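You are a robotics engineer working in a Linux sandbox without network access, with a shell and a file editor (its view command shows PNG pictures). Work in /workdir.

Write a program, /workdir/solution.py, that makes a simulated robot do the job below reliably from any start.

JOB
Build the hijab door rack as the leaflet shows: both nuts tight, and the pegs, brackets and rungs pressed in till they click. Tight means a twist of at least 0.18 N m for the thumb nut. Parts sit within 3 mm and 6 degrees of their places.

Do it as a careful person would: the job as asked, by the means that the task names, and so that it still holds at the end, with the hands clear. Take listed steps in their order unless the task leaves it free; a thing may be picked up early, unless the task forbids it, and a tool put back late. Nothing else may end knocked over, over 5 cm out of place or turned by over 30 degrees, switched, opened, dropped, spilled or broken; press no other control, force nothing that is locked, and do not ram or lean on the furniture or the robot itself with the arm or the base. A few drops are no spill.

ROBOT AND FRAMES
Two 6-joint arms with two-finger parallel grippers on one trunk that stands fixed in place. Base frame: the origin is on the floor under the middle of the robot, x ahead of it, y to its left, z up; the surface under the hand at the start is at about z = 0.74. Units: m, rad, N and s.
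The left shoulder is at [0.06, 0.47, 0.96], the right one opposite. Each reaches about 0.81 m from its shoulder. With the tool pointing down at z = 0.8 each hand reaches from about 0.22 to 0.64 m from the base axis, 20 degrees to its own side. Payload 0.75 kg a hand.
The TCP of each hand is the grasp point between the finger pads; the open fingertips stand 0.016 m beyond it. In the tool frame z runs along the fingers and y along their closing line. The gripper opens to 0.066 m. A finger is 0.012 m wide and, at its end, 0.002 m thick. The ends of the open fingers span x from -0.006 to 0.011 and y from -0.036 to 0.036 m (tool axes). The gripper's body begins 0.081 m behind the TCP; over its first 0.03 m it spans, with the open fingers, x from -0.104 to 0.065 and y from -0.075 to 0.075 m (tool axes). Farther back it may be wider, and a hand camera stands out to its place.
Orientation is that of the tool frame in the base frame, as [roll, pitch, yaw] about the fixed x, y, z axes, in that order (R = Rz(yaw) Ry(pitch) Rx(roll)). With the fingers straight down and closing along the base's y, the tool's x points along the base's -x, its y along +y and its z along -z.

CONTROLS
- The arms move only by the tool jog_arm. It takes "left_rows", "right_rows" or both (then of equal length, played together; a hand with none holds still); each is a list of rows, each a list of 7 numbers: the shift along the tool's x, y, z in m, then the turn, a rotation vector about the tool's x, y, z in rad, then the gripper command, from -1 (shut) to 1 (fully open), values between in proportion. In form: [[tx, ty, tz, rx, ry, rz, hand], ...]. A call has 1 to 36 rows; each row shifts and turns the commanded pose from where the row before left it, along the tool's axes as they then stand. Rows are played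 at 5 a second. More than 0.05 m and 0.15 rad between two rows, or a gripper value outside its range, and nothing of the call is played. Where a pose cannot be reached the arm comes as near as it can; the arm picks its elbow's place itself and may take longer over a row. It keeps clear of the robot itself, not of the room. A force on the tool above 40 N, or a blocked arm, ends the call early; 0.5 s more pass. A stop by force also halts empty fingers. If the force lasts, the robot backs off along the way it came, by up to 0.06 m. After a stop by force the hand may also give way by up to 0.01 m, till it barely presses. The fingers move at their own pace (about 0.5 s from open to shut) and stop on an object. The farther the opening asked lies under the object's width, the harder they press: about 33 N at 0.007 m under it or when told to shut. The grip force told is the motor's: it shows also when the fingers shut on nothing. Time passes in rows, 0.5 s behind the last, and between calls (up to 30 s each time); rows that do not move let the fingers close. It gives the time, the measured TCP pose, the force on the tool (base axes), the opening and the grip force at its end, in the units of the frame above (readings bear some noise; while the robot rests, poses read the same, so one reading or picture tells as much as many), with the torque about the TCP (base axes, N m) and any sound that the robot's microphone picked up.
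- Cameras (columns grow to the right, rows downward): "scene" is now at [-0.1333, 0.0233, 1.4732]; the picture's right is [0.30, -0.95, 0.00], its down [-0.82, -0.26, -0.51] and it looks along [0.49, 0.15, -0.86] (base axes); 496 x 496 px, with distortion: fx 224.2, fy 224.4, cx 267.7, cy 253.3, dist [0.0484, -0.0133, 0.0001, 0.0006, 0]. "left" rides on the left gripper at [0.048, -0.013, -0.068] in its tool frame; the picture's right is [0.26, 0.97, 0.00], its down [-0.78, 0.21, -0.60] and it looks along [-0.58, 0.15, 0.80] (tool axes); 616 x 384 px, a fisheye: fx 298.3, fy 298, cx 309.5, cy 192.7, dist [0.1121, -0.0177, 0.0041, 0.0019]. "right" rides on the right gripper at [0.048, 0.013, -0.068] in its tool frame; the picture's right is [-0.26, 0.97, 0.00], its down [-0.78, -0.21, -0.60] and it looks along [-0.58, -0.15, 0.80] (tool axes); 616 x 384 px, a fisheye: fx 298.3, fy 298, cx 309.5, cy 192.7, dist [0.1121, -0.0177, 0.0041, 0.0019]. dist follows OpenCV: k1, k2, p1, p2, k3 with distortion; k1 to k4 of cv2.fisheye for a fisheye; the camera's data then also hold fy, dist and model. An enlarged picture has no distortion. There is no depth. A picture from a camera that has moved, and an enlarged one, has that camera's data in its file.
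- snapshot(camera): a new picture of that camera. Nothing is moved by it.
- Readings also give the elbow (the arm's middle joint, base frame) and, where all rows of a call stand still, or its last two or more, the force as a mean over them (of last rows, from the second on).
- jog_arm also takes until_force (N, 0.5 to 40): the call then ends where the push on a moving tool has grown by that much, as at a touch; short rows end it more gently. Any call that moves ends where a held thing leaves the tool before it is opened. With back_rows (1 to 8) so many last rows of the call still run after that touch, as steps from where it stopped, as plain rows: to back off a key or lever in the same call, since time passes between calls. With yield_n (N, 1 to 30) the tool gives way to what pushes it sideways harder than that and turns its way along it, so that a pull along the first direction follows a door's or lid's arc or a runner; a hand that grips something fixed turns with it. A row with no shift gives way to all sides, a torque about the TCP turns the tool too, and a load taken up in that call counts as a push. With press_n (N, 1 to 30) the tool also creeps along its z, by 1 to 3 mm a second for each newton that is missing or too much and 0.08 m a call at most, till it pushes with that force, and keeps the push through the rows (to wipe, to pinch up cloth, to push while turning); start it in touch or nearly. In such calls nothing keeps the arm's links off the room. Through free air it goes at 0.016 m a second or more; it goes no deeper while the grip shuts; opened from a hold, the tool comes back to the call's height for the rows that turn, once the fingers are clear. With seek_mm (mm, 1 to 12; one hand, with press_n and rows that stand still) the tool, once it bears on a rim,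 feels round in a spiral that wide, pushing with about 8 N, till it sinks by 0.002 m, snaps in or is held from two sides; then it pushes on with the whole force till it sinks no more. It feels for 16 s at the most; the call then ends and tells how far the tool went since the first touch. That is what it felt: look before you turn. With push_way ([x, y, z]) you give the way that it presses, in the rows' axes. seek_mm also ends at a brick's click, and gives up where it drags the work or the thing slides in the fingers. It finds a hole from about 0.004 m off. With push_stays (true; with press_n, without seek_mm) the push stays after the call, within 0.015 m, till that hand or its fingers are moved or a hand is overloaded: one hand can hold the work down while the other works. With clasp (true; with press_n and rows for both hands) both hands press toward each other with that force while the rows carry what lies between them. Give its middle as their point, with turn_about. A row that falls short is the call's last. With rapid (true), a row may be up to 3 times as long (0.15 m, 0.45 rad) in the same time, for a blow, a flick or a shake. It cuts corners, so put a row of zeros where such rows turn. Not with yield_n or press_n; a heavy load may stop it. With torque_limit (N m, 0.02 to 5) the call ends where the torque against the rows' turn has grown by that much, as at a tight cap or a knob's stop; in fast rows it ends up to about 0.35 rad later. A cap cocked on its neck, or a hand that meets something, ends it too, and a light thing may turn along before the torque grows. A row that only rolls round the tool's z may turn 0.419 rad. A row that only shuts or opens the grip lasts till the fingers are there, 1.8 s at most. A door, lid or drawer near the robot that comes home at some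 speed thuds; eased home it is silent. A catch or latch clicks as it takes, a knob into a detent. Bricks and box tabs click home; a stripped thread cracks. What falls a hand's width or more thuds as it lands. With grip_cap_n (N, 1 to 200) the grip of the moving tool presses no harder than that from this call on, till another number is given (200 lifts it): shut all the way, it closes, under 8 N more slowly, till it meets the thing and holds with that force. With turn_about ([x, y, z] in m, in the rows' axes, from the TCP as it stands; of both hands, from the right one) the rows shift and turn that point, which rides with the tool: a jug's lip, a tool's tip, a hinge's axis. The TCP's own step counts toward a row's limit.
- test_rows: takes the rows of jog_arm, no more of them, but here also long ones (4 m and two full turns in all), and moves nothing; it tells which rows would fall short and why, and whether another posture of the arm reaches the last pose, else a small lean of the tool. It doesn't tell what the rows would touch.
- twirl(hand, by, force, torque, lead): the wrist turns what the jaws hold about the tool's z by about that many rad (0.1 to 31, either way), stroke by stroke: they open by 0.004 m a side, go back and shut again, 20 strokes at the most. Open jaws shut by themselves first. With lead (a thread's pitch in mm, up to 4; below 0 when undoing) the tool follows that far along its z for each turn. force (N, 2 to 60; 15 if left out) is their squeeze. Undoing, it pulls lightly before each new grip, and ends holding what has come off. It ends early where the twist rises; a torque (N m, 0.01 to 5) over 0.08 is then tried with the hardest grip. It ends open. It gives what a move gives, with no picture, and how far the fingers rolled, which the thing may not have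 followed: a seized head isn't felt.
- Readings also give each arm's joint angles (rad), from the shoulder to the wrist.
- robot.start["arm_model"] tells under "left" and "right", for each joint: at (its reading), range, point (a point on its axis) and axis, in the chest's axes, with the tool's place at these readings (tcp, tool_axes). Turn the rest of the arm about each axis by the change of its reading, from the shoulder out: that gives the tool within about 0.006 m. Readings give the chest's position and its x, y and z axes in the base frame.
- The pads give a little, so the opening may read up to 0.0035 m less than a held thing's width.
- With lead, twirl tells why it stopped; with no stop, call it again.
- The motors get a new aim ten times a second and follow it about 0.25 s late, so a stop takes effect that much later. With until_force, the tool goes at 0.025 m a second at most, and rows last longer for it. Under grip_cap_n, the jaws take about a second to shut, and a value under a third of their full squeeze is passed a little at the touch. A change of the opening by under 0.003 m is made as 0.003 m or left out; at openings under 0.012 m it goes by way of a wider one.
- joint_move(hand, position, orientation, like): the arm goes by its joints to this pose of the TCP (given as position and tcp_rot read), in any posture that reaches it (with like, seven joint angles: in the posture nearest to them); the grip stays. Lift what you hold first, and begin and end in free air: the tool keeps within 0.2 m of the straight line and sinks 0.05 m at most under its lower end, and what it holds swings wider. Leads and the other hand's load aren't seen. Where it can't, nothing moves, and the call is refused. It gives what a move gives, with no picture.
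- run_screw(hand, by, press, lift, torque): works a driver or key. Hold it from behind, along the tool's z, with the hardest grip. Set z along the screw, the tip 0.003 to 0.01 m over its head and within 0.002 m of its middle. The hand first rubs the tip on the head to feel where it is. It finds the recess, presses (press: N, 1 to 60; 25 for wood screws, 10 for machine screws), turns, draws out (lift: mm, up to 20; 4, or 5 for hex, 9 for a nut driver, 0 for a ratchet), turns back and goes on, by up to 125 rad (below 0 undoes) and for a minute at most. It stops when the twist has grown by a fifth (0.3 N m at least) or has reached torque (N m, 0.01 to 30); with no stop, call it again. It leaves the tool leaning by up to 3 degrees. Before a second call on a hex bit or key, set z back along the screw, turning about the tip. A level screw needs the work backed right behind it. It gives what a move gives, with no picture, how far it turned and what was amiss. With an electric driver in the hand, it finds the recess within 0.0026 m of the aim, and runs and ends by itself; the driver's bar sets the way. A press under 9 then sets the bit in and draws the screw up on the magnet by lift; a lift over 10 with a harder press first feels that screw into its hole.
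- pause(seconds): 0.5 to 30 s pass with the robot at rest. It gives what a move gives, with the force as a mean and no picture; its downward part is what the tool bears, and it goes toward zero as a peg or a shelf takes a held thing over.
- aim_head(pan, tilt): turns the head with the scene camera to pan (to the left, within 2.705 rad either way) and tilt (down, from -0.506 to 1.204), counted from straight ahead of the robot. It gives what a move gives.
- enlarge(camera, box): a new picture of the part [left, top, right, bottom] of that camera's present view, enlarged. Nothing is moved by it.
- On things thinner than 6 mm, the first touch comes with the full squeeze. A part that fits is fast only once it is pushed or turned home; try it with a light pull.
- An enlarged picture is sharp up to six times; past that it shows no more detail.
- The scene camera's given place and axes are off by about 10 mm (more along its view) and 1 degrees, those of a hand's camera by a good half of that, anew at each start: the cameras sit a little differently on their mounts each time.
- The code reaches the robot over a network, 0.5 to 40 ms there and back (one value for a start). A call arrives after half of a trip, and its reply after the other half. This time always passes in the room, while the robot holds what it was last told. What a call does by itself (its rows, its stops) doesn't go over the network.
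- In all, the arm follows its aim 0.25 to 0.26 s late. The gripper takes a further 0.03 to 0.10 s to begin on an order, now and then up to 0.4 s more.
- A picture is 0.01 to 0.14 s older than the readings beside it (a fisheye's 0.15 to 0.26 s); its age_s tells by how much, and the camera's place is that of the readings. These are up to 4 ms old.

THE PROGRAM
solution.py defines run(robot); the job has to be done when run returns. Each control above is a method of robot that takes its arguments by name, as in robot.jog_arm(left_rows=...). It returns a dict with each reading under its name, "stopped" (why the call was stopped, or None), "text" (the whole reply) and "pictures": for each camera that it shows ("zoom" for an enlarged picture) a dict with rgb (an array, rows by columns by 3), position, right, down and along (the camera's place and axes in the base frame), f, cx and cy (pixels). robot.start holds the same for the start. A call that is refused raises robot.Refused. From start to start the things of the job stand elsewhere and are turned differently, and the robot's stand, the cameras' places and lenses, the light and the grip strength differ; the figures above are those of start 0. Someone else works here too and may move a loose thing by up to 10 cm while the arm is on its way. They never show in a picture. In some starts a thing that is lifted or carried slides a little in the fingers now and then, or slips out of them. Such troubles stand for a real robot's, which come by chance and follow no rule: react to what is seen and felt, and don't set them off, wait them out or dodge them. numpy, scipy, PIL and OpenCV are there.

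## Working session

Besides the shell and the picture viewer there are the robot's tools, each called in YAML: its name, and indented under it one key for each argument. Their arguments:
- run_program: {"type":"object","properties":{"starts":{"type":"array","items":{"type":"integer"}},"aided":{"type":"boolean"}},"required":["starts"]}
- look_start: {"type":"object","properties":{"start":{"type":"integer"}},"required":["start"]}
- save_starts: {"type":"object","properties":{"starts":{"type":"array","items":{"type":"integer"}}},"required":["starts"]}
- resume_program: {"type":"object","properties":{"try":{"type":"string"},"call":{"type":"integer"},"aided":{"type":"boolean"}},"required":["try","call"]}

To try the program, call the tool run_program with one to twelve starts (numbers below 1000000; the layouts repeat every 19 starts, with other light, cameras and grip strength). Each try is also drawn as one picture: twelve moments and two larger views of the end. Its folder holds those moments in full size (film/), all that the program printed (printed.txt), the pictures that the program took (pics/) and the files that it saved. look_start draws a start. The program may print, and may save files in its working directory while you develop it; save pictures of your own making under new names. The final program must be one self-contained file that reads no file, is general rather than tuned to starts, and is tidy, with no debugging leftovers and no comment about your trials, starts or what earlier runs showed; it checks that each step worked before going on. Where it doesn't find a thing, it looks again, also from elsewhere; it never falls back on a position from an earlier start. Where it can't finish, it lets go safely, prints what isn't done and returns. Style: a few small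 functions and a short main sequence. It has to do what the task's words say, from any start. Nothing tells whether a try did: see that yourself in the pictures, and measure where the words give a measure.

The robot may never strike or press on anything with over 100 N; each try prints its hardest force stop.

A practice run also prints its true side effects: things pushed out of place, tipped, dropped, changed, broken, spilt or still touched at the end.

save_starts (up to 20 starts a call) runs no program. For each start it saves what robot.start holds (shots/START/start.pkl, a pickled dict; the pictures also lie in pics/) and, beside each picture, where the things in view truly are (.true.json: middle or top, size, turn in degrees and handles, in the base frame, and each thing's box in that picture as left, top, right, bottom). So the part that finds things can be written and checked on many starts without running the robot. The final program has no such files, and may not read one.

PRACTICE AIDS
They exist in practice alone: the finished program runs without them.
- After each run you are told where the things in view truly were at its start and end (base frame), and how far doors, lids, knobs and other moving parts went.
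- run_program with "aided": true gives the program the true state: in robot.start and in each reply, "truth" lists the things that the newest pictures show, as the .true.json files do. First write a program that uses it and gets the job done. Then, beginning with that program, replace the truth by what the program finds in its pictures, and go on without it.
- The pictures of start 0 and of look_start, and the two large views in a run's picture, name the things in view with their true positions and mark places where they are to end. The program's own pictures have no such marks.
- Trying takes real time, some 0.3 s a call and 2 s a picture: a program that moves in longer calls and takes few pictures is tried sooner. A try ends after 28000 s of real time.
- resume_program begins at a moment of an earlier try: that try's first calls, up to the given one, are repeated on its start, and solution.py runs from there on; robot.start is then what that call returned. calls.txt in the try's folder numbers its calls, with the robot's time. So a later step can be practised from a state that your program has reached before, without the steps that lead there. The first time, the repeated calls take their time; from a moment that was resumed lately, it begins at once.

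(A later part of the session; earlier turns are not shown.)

run_program:
  starts: [154,137,141,131,156,136]

```text
start 154: the program ran to its end; ended at 1837 s after 1535 calls; force stops 0; side effects: none; picture: runs/054_start154/film.png
truly, at the start (base frame, m): rack frame middle [0.441, 0.232, 0.755], turned -87.0 degrees; hanging plate middle [0.539, 0.539, 0.755], turned -90.0 degrees; hanging plate middle [0.637, 0.539, 0.755], turned -90.0 degrees; rung bracket middle [0.331, -0.17, 0.761], turned -114.0 degrees; rung bracket middle [0.39, -0.148, 0.761], turned -64.0 degrees; rung bracket middle [0.313, -0.125, 0.761], turned -103.0 degrees; rung bracket middle [0.464, -0.152, 0.761], turned -77.0 degrees; rung bracket middle [0.552, -0.158, 0.761], turned -63.0 degrees; rung bracket middle [0.62, -0.131, 0.761], turned -51.0 degrees; rung middle [0.453, 0.018, 0.759], turned 1.0 degrees; rung middle [0.454, -0.03, 0.759], turned 1.0 degrees; rung middle [0.455, -0.078, 0.759], turned 1.0 degrees; scarf peg middle [0.323, 0.461, 0.773], turned 90.0 degrees; scarf peg middle [0.377, 0.461, 0.773], turned 90.0 degrees; scarf peg middle [0.431, 0.46, 0.773], turned 90.0 degrees; scarf peg middle [0.485, 0.46, 0.773], turned 90.0 degrees
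truly, at the end (base frame, m): rack frame middle [0.388, 0.235, 0.755], turned -89.0 degrees; hanging plate middle [0.512, 0.387, 0.756], turned -89.0 degrees; hanging plate middle [0.517, 0.087, 0.756], turned -90.0 degrees; rung bracket middle [0.36, 0.085, 0.775], turned -89.0 degrees; rung bracket middle [0.295, 0.084, 0.775], turned -89.0 degrees; rung bracket middle [0.42, 0.386, 0.775], turned -89.0 degrees; rung bracket middle [0.425, 0.086, 0.775], turned -90.0 degrees; rung bracket middle [0.29, 0.384, 0.775], turned 91.0 degrees; rung bracket middle [0.355, 0.385, 0.775], turned 91.0 degrees; rung middle [0.423, 0.236, 0.786], turned -89.0 degrees; rung middle [0.358, 0.235, 0.786], turned -89.0 degrees; rung middle [0.293, 0.234, 0.786], turned 91.0 degrees; scarf peg middle [0.491, 0.337, 0.773], turned 60.0 degrees; scarf peg middle [0.492, 0.287, 0.773], turned 60.0 degrees; scarf peg middle [0.493, 0.237, 0.774], turned 62.0 degrees; scarf peg middle [0.494, 0.187, 0.774], turned 60.0 degrees

start 137: the program ran to its end; ended at 2205 s after 1797 calls; force stops 0; side effects: none; picture: runs/054_start137/film.png
truly, at the start (base frame, m): rack frame middle [0.488, 0.224, 0.755], turned -91.0 degrees; hanging plate middle [0.492, 0.543, 0.755], turned -77.0 degrees; hanging plate middle [0.587, 0.565, 0.755], turned -77.0 degrees; rung bracket middle [0.288, -0.102, 0.761], turned -116.0 degrees; rung bracket middle [0.297, -0.148, 0.761], turned -110.0 degrees; rung bracket middle [0.354, -0.17, 0.761], turned -91.0 degrees; rung bracket middle [0.416, -0.175, 0.761], turned -132.0 degrees; rung bracket middle [0.466, -0.197, 0.761], turned -102.0 degrees; rung bracket middle [0.592, -0.159, 0.761], turned -114.0 degrees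; rung middle [0.569, 0.021, 0.759], turned -1.0 degrees; rung middle [0.568, -0.027, 0.759], turned -1.0 degrees; rung middle [0.568, -0.075, 0.759], turned -1.0 degrees; scarf peg middle [0.356, 0.443, 0.773], turned 91.0 degrees; scarf peg middle [0.41, 0.444, 0.773], turned 91.0 degrees; scarf peg middle [0.464, 0.445, 0.773], turned 91.0 degrees; scarf peg middle [0.518, 0.446, 0.773], turned 91.0 degrees
truly, at the end (base frame, m): rack frame middle [0.381, 0.23, 0.755], turned -90.0 degrees; hanging plate middle [0.507, 0.079, 0.756], turned -91.0 degrees; hanging plate middle [0.508, 0.379, 0.756], turned -90.0 degrees; rung bracket middle [0.416, 0.38, 0.775], turned -90.0 degrees; rung bracket middle [0.285, 0.081, 0.775], turned -90.0 degrees; rung bracket middle [0.35, 0.08, 0.775], turned -90.0 degrees; rung bracket middle [0.415, 0.08, 0.775], turned -90.0 degrees; rung bracket middle [0.286, 0.381, 0.775], turned -90.0 degrees; rung bracket middle [0.351, 0.38, 0.775], turned -91.0 degrees; rung middle [0.416, 0.23, 0.786], turned -90.0 degrees; rung middle [0.351, 0.23, 0.786], turned -90.0 degrees; rung middle [0.286, 0.231, 0.786], turned 90.0 degrees; scarf peg middle [0.486, 0.33, 0.773], turned 85.0 degrees; scarf peg middle [0.486, 0.28, 0.774], turned 60.0 degrees; scarf peg middle [0.486, 0.23, 0.773], turned 36.0 degrees; scarf peg middle [0.485, 0.18, 0.773], turned 60.0 degrees

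start 141: the program ran to its end; ended at 1777 s after 1463 calls; force stops 0; side effects: none; picture: runs/054_start141/film.png
truly, at the start (base frame, m): rack frame middle [0.508, 0.222, 0.755], turned -92.0 degrees; hanging plate middle [0.591, 0.542, 0.755], turned -92.0 degrees; hanging plate middle [0.689, 0.539, 0.755], turned -92.0 degrees; rung bracket middle [0.359, -0.18, 0.761], turned -80.0 degrees; rung bracket middle [0.293, -0.147, 0.761], turned -87.0 degrees; rung bracket middle [0.454, -0.165, 0.761], turned -64.0 degrees; rung bracket middle [0.399, -0.137, 0.761], turned -73.0 degrees; rung bracket middle [0.519, -0.17, 0.761], turned -72.0 degrees; rung bracket middle [0.634, -0.156, 0.761], turned -115.0 degrees; rung middle [0.447, 0.013, 0.759], turned -4.0 degrees; rung middle [0.444, -0.034, 0.759], turned -4.0 degrees; rung middle [0.441, -0.082, 0.759], turned -4.0 degrees; scarf peg middle [0.381, 0.456, 0.773], turned 87.0 degrees; scarf peg middle [0.435, 0.454, 0.773], turned 87.0 degrees; scarf peg middle [0.489, 0.451, 0.773], turned 87.0 degrees; scarf peg middle [0.542, 0.449, 0.773], turned 87.0 degrees
truly, at the end (base frame, m): rack frame middle [0.384, 0.236, 0.755], turned -91.0 degrees; hanging plate middle [0.514, 0.383, 0.756], turned -91.0 degrees; hanging plate middle [0.507, 0.083, 0.756], turned -92.0 degrees; rung bracket middle [0.35, 0.087, 0.775], turned -91.0 degrees; rung bracket middle [0.422, 0.385, 0.775], turned -91.0 degrees; rung bracket middle [0.415, 0.085, 0.775], turned -91.0 degrees; rung bracket middle [0.285, 0.088, 0.775], turned -91.0 degrees; rung bracket middle [0.292, 0.388, 0.775], turned 89.0 degrees; rung bracket middle [0.357, 0.387, 0.775], turned -91.0 degrees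; rung middle [0.419, 0.235, 0.786], turned -91.0 degrees; rung middle [0.354, 0.237, 0.786], turned -91.0 degrees; rung middle [0.289, 0.238, 0.786], turned -91.0 degrees; scarf peg middle [0.491, 0.334, 0.774], turned 58.0 degrees; scarf peg middle [0.49, 0.284, 0.774], turned 56.0 degrees; scarf peg middle [0.488, 0.234, 0.774], turned 60.0 degrees; scarf peg middle [0.488, 0.184, 0.774], turned 60.0 degrees

start 131: the program ran to its end; ended at 1801 s after 1487 calls; force stops 0; side effects: none; picture: runs/054_start131/film.png
truly, at the start (base frame, m): rack frame middle [0.486, 0.226, 0.755], turned -92.0 degrees; hanging plate middle [0.488, 0.567, 0.755], turned -99.0 degrees; hanging plate middle [0.585, 0.552, 0.755], turned -99.0 degrees; rung bracket middle [0.298, -0.153, 0.761], turned -129.0 degrees; rung bracket middle [0.47, -0.201, 0.761], turned -109.0 degrees; rung bracket middle [0.349, -0.15, 0.761], turned -64.0 degrees; rung bracket middle [0.507, -0.163, 0.761], turned -77.0 degrees; rung bracket middle [0.598, -0.181, 0.761], turned -97.0 degrees; rung bracket middle [0.531, -0.208, 0.761], turned -95.0 degrees; rung middle [0.49, 0.027, 0.759], turned 1.0 degrees; rung middle [0.49, -0.021, 0.759], turned 1.0 degrees; rung middle [0.491, -0.069, 0.759], turned 1.0 degrees; scarf peg middle [0.367, 0.436, 0.773], turned 95.0 degrees; scarf peg middle [0.42, 0.441, 0.773], turned 95.0 degrees; scarf peg middle [0.474, 0.446, 0.773], turned 95.0 degrees; scarf peg middle [0.528, 0.451, 0.773], turned 95.0 degrees
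truly, at the end (base frame, m): rack frame middle [0.378, 0.209, 0.755], turned -88.0 degrees; hanging plate middle [0.511, 0.064, 0.756], turned -88.0 degrees; hanging plate middle [0.5, 0.364, 0.756], turned -87.0 degrees; rung bracket middle [0.419, 0.06, 0.775], turned -89.0 degrees; rung bracket middle [0.354, 0.058, 0.775], turned -88.0 degrees; rung bracket middle [0.289, 0.056, 0.775], turned -88.0 degrees; rung bracket middle [0.278, 0.356, 0.775], turned 92.0 degrees; rung bracket middle [0.408, 0.36, 0.775], turned 92.0 degrees; rung bracket middle [0.343, 0.358, 0.775], turned 92.0 degrees; rung middle [0.413, 0.21, 0.786], turned -88.0 degrees; rung middle [0.348, 0.208, 0.786], turned -88.0 degrees; rung middle [0.283, 0.206, 0.786], turned 92.0 degrees; scarf peg middle [0.48, 0.313, 0.774], turned 64.0 degrees; scarf peg middle [0.481, 0.263, 0.774], turned 62.0 degrees; scarf peg middle [0.483, 0.213, 0.773], turned 61.0 degrees; scarf peg middle [0.485, 0.163, 0.774], turned 62.0 degrees

start 156: the program ran to its end; ended at 2182 s after 1794 calls; force stops 0; side effects: none; picture: runs/054_start156/film.png
truly, at the start (base frame, m): rack frame middle [0.488, 0.224, 0.755], turned -91.0 degrees; hanging plate middle [0.492, 0.543, 0.755], turned -77.0 degrees; hanging plate middle [0.587, 0.565, 0.755], turned -77.0 degrees; rung bracket middle [0.288, -0.102, 0.761], turned -116.0 degrees; rung bracket middle [0.297, -0.148, 0.761], turned -110.0 degrees; rung bracket middle [0.353, -0.17, 0.761], turned -91.0 degrees; rung bracket middle [0.416, -0.176, 0.761], turned -132.0 degrees; rung bracket middle [0.466, -0.197, 0.761], turned -102.0 degrees; rung bracket middle [0.592, -0.159, 0.761], turned -114.0 degrees;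 rung middle [0.569, 0.02, 0.759], turned -1.0 degrees; rung middle [0.568, -0.027, 0.759], turned -1.0 degrees; rung middle [0.568, -0.075, 0.759], turned -1.0 degrees; scarf peg middle [0.356, 0.443, 0.773], turned 91.0 degrees; scarf peg middle [0.41, 0.444, 0.773], turned 91.0 degrees; scarf peg middle [0.464, 0.445, 0.773], turned 91.0 degrees; scarf peg middle [0.518, 0.445, 0.773], turned 91.0 degrees
truly, at the end (base frame, m): rack frame middle [0.384, 0.233, 0.755], turned -90.0 degrees; hanging plate middle [0.511, 0.083, 0.756], turned -91.0 degrees; hanging plate middle [0.511, 0.382, 0.756], turned -91.0 degrees; rung bracket middle [0.419, 0.383, 0.775], turned -90.0 degrees; rung bracket middle [0.289, 0.083, 0.775], turned -90.0 degrees; rung bracket middle [0.354, 0.083, 0.775], turned -90.0 degrees; rung bracket middle [0.419, 0.083, 0.775], turned -90.0 degrees; rung bracket middle [0.289, 0.383, 0.775], turned -90.0 degrees; rung bracket middle [0.354, 0.383, 0.775], turned -90.0 degrees; rung middle [0.419, 0.233, 0.786], turned -90.0 degrees; rung middle [0.354, 0.224, 0.792], turned -90.0 degrees; rung middle [0.577, -0.072, 0.759], turned -3.0 degrees; scarf peg middle [0.489, 0.333, 0.773], turned 60.0 degrees; scarf peg middle [0.489, 0.283, 0.774], turned 61.0 degrees; scarf peg middle [0.489, 0.233, 0.774], turned 60.0 degrees; scarf peg middle [0.489, 0.183, 0.774], turned 60.0 degrees
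Stopped because the rung does not click in. Not done: rung, rung

start 136: the program ran to its end; ended at 1807 s after 1499 calls; force stops 0; side effects: none; picture: runs/054_start136/film.png
truly, at the start (base frame, m): rack frame middle [0.458, 0.213, 0.755], turned -85.0 degrees; hanging plate middle [0.482, 0.529, 0.755], turned -77.0 degrees; hanging plate middle [0.578, 0.551, 0.755], turned -77.0 degrees; rung bracket middle [0.301, -0.172, 0.761], turned -61.0 degrees; rung bracket middle [0.409, -0.187, 0.761], turned -69.0 degrees; rung bracket middle [0.352, -0.168, 0.761], turned -97.0 degrees; rung bracket middle [0.486, -0.157, 0.761], turned -104.0 degrees; rung bracket middle [0.559, -0.165, 0.761], turned -76.0 degrees; rung bracket middle [0.657, -0.17, 0.761], turned -85.0 degrees; rung middle [0.518, 0.003, 0.759], turned -2.0 degrees; rung middle [0.516, -0.045, 0.759], turned -2.0 degrees; rung middle [0.514, -0.093, 0.759], turned -2.0 degrees; scarf peg middle [0.317, 0.443, 0.773], turned 86.0 degrees; scarf peg middle [0.371, 0.44, 0.773], turned 86.0 degrees; scarf peg middle [0.425, 0.436, 0.773], turned 86.0 degrees; scarf peg middle [0.479, 0.433, 0.773], turned 86.0 degrees
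truly, at the end (base frame, m): rack frame middle [0.382, 0.215, 0.755], turned -90.0 degrees; hanging plate middle [0.51, 0.065, 0.756], turned -90.0 degrees; hanging plate middle [0.508, 0.365, 0.756], turned -90.0 degrees; rung bracket middle [0.353, 0.065, 0.775], turned -90.0 degrees; rung bracket middle [0.288, 0.064, 0.775], turned -90.0 degrees; rung bracket middle [0.418, 0.065, 0.775], turned -90.0 degrees; rung bracket middle [0.287, 0.364, 0.775], turned -90.0 degrees; rung bracket middle [0.352, 0.365, 0.775], turned 90.0 degrees; rung bracket middle [0.417, 0.365, 0.775], turned -90.0 degrees; rung middle [0.417, 0.215, 0.786], turned -90.0 degrees; rung middle [0.352, 0.215, 0.786], turned -90.0 degrees; rung middle [0.287, 0.214, 0.786], turned 90.0 degrees; scarf peg middle [0.487, 0.315, 0.774], turned 61.0 degrees; scarf peg middle [0.487, 0.265, 0.773], turned 61.0 degrees; scarf peg middle [0.487, 0.215, 0.773], turned 60.0 degrees; scarf peg middle [0.488, 0.165, 0.773], turned 59.0 degrees
```

```bash
cd /workdir; for s in 156 137; do echo "=== $s"; sed -n '/DONE 15/,$p' runs/054_start$s/notes.txt | grep -E "FETCH|held|TRY|in\?|TROUBLE|INJECT|lies|sighted|EXAMINED|gripped|put down|DONE|>>" | cut -c1-130 | head -75; done
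```

```text
=== 156
[1194] DONE 15 rung 1450.60
[1201] sighted 0.83 [-0.37  1.14 -0.    0.   -0.02 -0.51]
[1201] sighted 0.00 [-0.43  1.08 -0.    0.   -0.   -0.53]
[1201] FETCH rung right 8.91 [ 0.58 -0.07  0.76] [0.36 0.24 0.79] 35.00
[1246] gripped 18.10 12.00 [-8.68  1.76 -1.69 -0.66 -1.01  2.81]
[1246] TROUBLE the rung is not in the fingers install/fetch/take
[1269] EXAMINED rung 0.75 [578.53 -65.88 757.6 ] [-0.   -0.02  1.  ]
[1276] sighted 0.00 [-11.44  -2.08   0.01   0.     0.01   0.15]
[1276] sighted 0.81 [ 0.98 -0.21  0.    0.   -0.03  0.01]
[1276] FETCH rung right 8.91 [ 0.58 -0.07  0.76] [0.36 0.24 0.79] 35.00
[1321] gripped 9.60 12.00 [-8.36  2.99 -4.17 -0.01 -1.52  1.57]
[1322]   >> jog_arm stopped in row 4 (right hand): the held thing left the tool; the commanded pose is now the measured one []
[1322] TROUBLE stopped in row 4 (right hand): the held thing left the tool; the commanded pose is now the measured one install/fet
[1344] EXAMINED rung 0.75 [576.58 -61.07 750.3 ] [0.04 0.01 1.  ]
[1351] sighted 0.00 [-12.94  -1.12   0.    -0.     0.    -0.14]
[1351] sighted 0.00 [ 0.  0.  0.  0. -0.  0.]
[1351] FETCH rung right 8.93 [ 0.58 -0.02  0.76] [0.36 0.24 0.79] 35.00
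[1396] gripped 9.60 12.00 [-7.03  2.16 -3.91  0.1  -0.21  2.72]
[1397]   >> jog_arm stopped in row 4 (right hand): the held thing left the tool; the commanded pose is now the measured one []
[1397] TROUBLE stopped in row 4 (right hand): the held thing left the tool; the commanded pose is now the measured one install/fet
[1419] EXAMINED rung 0.79 [581.83 -15.04 758.17] [0.01 0.02 1.  ]
[1426] sighted 0.00 [ 0.  0.  0.  0. -0.  0.]
[1426] sighted 0.00 [ 1.13 -0.06 -0.    0.    0.01 -0.54]
[1426] FETCH rung left 8.92 [ 0.58 -0.02  0.76] [0.36 0.24 0.79] 30.00
[1471] gripped 9.60 12.00 [-6.55 -1.29 -4.4   0.14 -0.29 -1.85]
[1472]   >> jog_arm stopped in row 4 (left hand): the held thing left the tool; the commanded pose is now the measured one []
[1472] TROUBLE stopped in row 4 (left hand): the held thing left the tool; the commanded pose is now the measured one install/fetc
[1494] EXAMINED rung 0.78 [582.45 -16.15 758.25] [0.02 0.01 1.  ]
[1501] sighted 0.00 [ 0.  0.  0.  0. -0.  0.]
[1501] sighted 0.00 [ 1.17 -0.18 -0.    0.    0.01 -0.66]
[1501] FETCH rung left 9.33 [ 0.58 -0.02  0.76] [0.36 0.24 0.79] 30.00
[1546] gripped 9.20 12.00 [-7.19 -2.43 -4.38  0.65 -0.16 -1.85]
[1547]   >> jog_arm stopped in row 3 (left hand): the held thing left the tool; the commanded pose is now the measured one []
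[1547] TROUBLE stopped in row 3 (left hand): the held thing left the tool; the commanded pose is now the measured one install/fetc
[1569] EXAMINED rung 0.81 [590.19 -19.09 758.24] [-0.01  0.03  1.  ]
[1576] sighted 0.00 [ 0.  0.  0.  0. -0.  0.]
[1576] sighted 0.00 [-8.38  0.49 -0.    0.   -0.   -0.43]
[1576] FETCH rung right 8.88 [ 0.59 -0.02  0.76] [0.36 0.24 0.79] 35.00
[1611] gripped 9.60 12.00 [-7.85  2.75 -3.08 -0.   -1.18  1.69]
[1612]   >> jog_arm stopped in row 4 (right hand): the held thing left the tool; the commanded pose is now the measured one []
[1612] TROUBLE stopped in row 4 (right hand): the held thing left the tool; the commanded pose is now the measured one install/fet
[1633] EXAMINED rung 0.79 [578.13 -21.96 758.12] [-0.   -0.02  1.  ]
[1640] sighted 0.40 [ 5.   -3.68  0.    0.   -0.01 -0.49]
[1640] sighted 0.00 [ 0.63  0.28  0.    0.    0.   -0.14]
[1640] FETCH rung left 9.62 [ 0.58 -0.02  0.76] [0.36 0.24 0.79] 30.00
[1675] gripped 10.70 12.00 [-6.11 -4.19 -2.7   0.39 -1.41 -0.42]
[1680] held rung 0.79 [-0.58 -0.25 -0.86  0.27 -1.02  0.73]
[1693] TRY rung 0 9.10
[1695] held rung 0.80 [ 0.03 -0.05 -0.16 -0.1   1.47 -0.8 ]
[1695] INJECT 16 [394.18 236.19]
[1695] TROUBLE injected install/insert/see
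[1713] held rung 0.81 [ 0.   -0.09 -0.27  0.05  2.31  0.12]
[1730] TRY rung 0 9.40
[1732] held rung 0.76 [ 0.14  0.11  0.04 -0.22  1.58 -1.01]
[1732]   in? [-0.67  1.32  7.45]
[1737] lies rung 0.91 [ 0.02  1.    4.48 -0.09  1.99 -0.05]
[1756] lies rung 0.91 [ 0.02  1.01  4.25  0.09  1.9  -0.11]
[1774] lies rung 0.90 [ 0.02  0.94  4.52 -0.08  1.9  -0.1 ]
[1774] TROUBLE the rung does not click in install/press_home
=== 137
[1215] DONE 15 rung 1474.70
[1222] sighted 0.87 [-0.32  0.81 -0.    0.   -0.01  0.04]
[1222] sighted 0.87 [-0.52  0.87 -0.    0.   -0.01  0.02]
[1222] FETCH rung right 8.68 [ 0.58 -0.07  0.76] [0.36 0.23 0.79] 35.00
[1267] gripped 18.20 12.00 [-7.79  1.64 -2.92 -0.85 -0.74  3.07]
[1267] TROUBLE the rung is not in the fingers install/fetch/take
[1290] EXAMINED rung 0.75 [578.86 -67.95 757.9 ] [-0.01 -0.05  1.  ]
[1297] sighted 0.88 [ 2.48  3.55  0.    0.    0.   -0.56]
[1297] sighted 0.87 [-0.49 -1.24 -0.    0.   -0.02 -0.38]
[1297] FETCH rung right 8.65 [ 0.58 -0.07  0.76] [0.36 0.23 0.79] 35.00
[1342] gripped 9.80 12.00 [-7.05  4.79 -4.35 -0.84 -1.    2.72]
[1343]   >> jog_arm stopped in row 4 (right hand): the held thing left the tool; the commanded pose is now the measured one []
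[1343] TROUBLE stopped in row 4 (right hand): the held thing left the tool; the commanded pose is now the measured one install/fet
[1365] EXAMINED rung 0.79 [579.27 -64.96 757.96] [0.02 0.02 1.  ]
[1372] sighted 0.88 [ 2.65  3.45  0.   -0.   -0.   -1.  ]
[1372] sighted 0.83 [ 3.01 -1.03  0.01  0.    0.05  0.76]
[1372] FETCH rung left 9.59 [ 0.58 -0.02  0.76] [0.36 0.23 0.79] 30.00
[1407] gripped 10.10 12.00 [-6.96 -2.63 -4.43  0.23 -1.19 -1.38]
[1409]   >> jog_arm stopped in row 1 (left hand): the held thing left the tool; the commanded pose is now the measured one []
[1409] TROUBLE stopped in row 1 (left hand): the held thing left the tool; the commanded pose is now the measured one install/inse
[1431] EXAMINED rung 0.78 [574.09 -13.4  758.47] [-0.06  0.    1.  ]
[1438] sighted 0.83 [-2.26  3.49 -0.    0.   -0.01 -0.52]
[1438] sighted 0.83 [-4.77 -0.23  0.    0.    0.01 -1.46]
[1438] FETCH rung left 9.39 [ 0.57 -0.01  0.76] [0.36 0.23 0.79] 35.00
[1452] gripped 10.50 12.00 [ 0.78 -0.57  2.24  0.01 -0.03 -0.32]
[1457] held rung 0.67 [ 0.6  -0.23  0.93 -0.09 -0.77 -0.37]
[1469] TRY rung 0 9.63
[1471] held rung 0.80 [ 0.85 -0.06  0.98 -0.06  2.16 -0.47]
[1471] INJECT 16 [392.36 234.48]
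[1471] TROUBLE injected install/insert/see
[1489] held rung 0.81 [0.1  0.09 0.06 0.1  0.56 0.51]
[1514] TRY rung 0 8.20
[1516] held rung 0.82 [ 0.23 -0.02 -0.01 -0.09  2.76 -0.5 ]
[1516] INJECT 16 [392.44 234.45]
[1516] TROUBLE injected install/insert/see
[1534] held rung 0.62 [ 0.87 -0.05  0.48  0.1   5.19  0.73]
[1543] put down [-2.17  0.91 -4.34  0.23  6.02  0.01]
[1552] sighted 0.82 [-0.25  1.32  0.    0.    0.    0.09]
[1552] sighted 0.83 [ 3.26  0.23  0.01  0.   -0.01  0.13]
[1552] FETCH rung left 9.27 [ 0.57 -0.01  0.76] [0.36 0.23 0.79] 35.00
[1562] gripped 10.50 12.00 [ 0.33 -0.3   0.21 -0.11  0.36 -0.35]
[1567] held rung 0.73 [-0.14 -0.36 -0.17 -0.08 -0.69 -0.36]
[1578] TRY rung 0 10.34
[1580] held rung 0.78 [ 1.34 -0.    1.71 -0.1   2.23 -0.83]
[1580]   in? [-0.25  1.65  6.43]
[1585] lies rung 0.87 [ 0.01  1.34  4.34 -0.05  1.91 -0.05]
[1603] lies rung 0.87 [ 0.01  1.31  4.45 -0.05  2.03 -0.02]
[1622] lies rung 0.88 [ 0.01  1.31  4.37 -0.05  1.97 -0.03]
[1622] TROUBLE the rung does not click in install/press_home
[1642] sighted 0.85 [-0.34  1.73  0.    0.   -0.01  0.38]
[1642] sighted 0.90 [ 8.5   0.5   0.   -0.    0.01 -0.1 ]
[1642] FETCH rung left 0.70 [0.36 0.23 0.79] [0.36 0.23 0.79] 0.00
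[1651] gripped 10.50 12.00 [-0.57  0.01 -0.45  0.12 -0.22 -0.41]
[1655] held rung 0.87 [-0.05  0.13 -0.09 -0.01 -0.5  -0.25]
[1669] TRY rung 0 -0.94
[1671] held rung 0.77 [ 0.08 -0.08 -0.77  0.02  1.26  0.04]
[1671]   in? [ 0.83  0.58 -0.28]
[1676] lies rung 0.91 [-0.    1.2  -1.66  0.09 -0.08  0.03]
[1687]   >> jog_arm None ['heard: snap']
[1692] lies rung 0.89 [-0.    1.   -1.59  0.17 -0.16  0.03]
[1692] DONE 16 rung 2070.30
[1699] sighted 0.85 [-0.03 -0.01  0.    0.   -0.01  0.  ]
[1699] FETCH rung right 7.12 [ 0.58 -0.06  0.76] [0.3  0.24 0.79] 35.00
[1710] gripped 10.90 12.00 [ 0.42 -0.75 -0.52  0.33  0.44  0.71]
[1714] held rung 0.74 [-1.18  0.46 -1.95  0.02  1.14  0.78]
[1740] TRY rung 0 4.12
[1742] held rung 0.72 [-0.4   0.13 -0.12 -0.11 -4.34 -0.73]
[1742] INJECT 17 [391.05 234.87]
[1742] TROUBLE injected install/insert/see
[1760] held rung 0.76 [ 0.41  0.21 -0.02  0.12  4.63  0.54]
[1770] TRY rung 0 2.81
[1772] held rung 0.73 [-0.25 -0.04 -0.03 -0.26 -2.99 -1.38]
[1772]   in? [1.34 0.69 5.49]
[1779] lies rung 0.93 [ 0.   -0.76 -2.01 -0.07  0.27 -0.12]
[1790]   >> jog_arm None ['heard: snap']
```

```bash
cd /workdir && wc -l src/*.py && cat src/e_plan.py
```

```text
  344 src/a_core.py
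  183 src/b_parts.py
  295 src/c_arm.py
  138 src/d_find.py
   43 src/e_plan.py
  741 src/f_job.py
 1744 total


# ---------------------------------------------------------------- choosing a grasp

Choice = namedtuple('Choice', 'strain arm grip opening poses')


def is_clear(T, opening, dots):
    """Whether the gripper at T keeps off the table and off these points."""
    near = apply(inv(T), dots)
    pieces = (BODY.solids, 10 * MM, 6 * MM), (finger_shape(opening).solids, -3 * MM, MM)
    return all(apply(T, solid.corners)[:, 2].min() > TABLE + low and solid.depth(near).min() > margin
               for solids, low, margin in pieces for solid in solids)


def choose(arm, grips, stops, dots, least=40):
    """The easiest, best balanced and roomiest grip that serves at each stop (poses to pick one from), or None."""
    options, best = [], None
    for grip, wanted in grips:
        strains = [arm.strain(poses @ grip) + (grip[0, 3] / 0.08) ** 2 for poses in stops]
        for opening in np.unique(np.clip((wanted, wanted - SLACK / 2), 0, OPEN)):
            toll = 2 * (wanted - opening) / MM
            options.append((toll + sum(strain.min() for strain in strains), toll, grip, opening, strains))
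    for bound, total, grip, opening, strains in sorted(options, key=lambda option: option[0]):
        if bound >= least:
            break
        chosen = []
        for poses, strain in zip(stops, strains):
            usable = (i for i in np.argsort(strain) if total + strain[i] < least
                      and is_clear(poses[i] @ grip, opening, dots) and arm.reaches(poses[i] @ grip))
            i = next(usable, None)
            if i is None:
                break
            total, chosen = total + strain[i], chosen + [poses[i]]
        else:
            best, least = Choice(total, arm, grip, opening, chosen), total
    return best


def must(choice, name):
    if not choice:
        raise Trouble(f'the hand cannot get at the {name}')
    return choice
```

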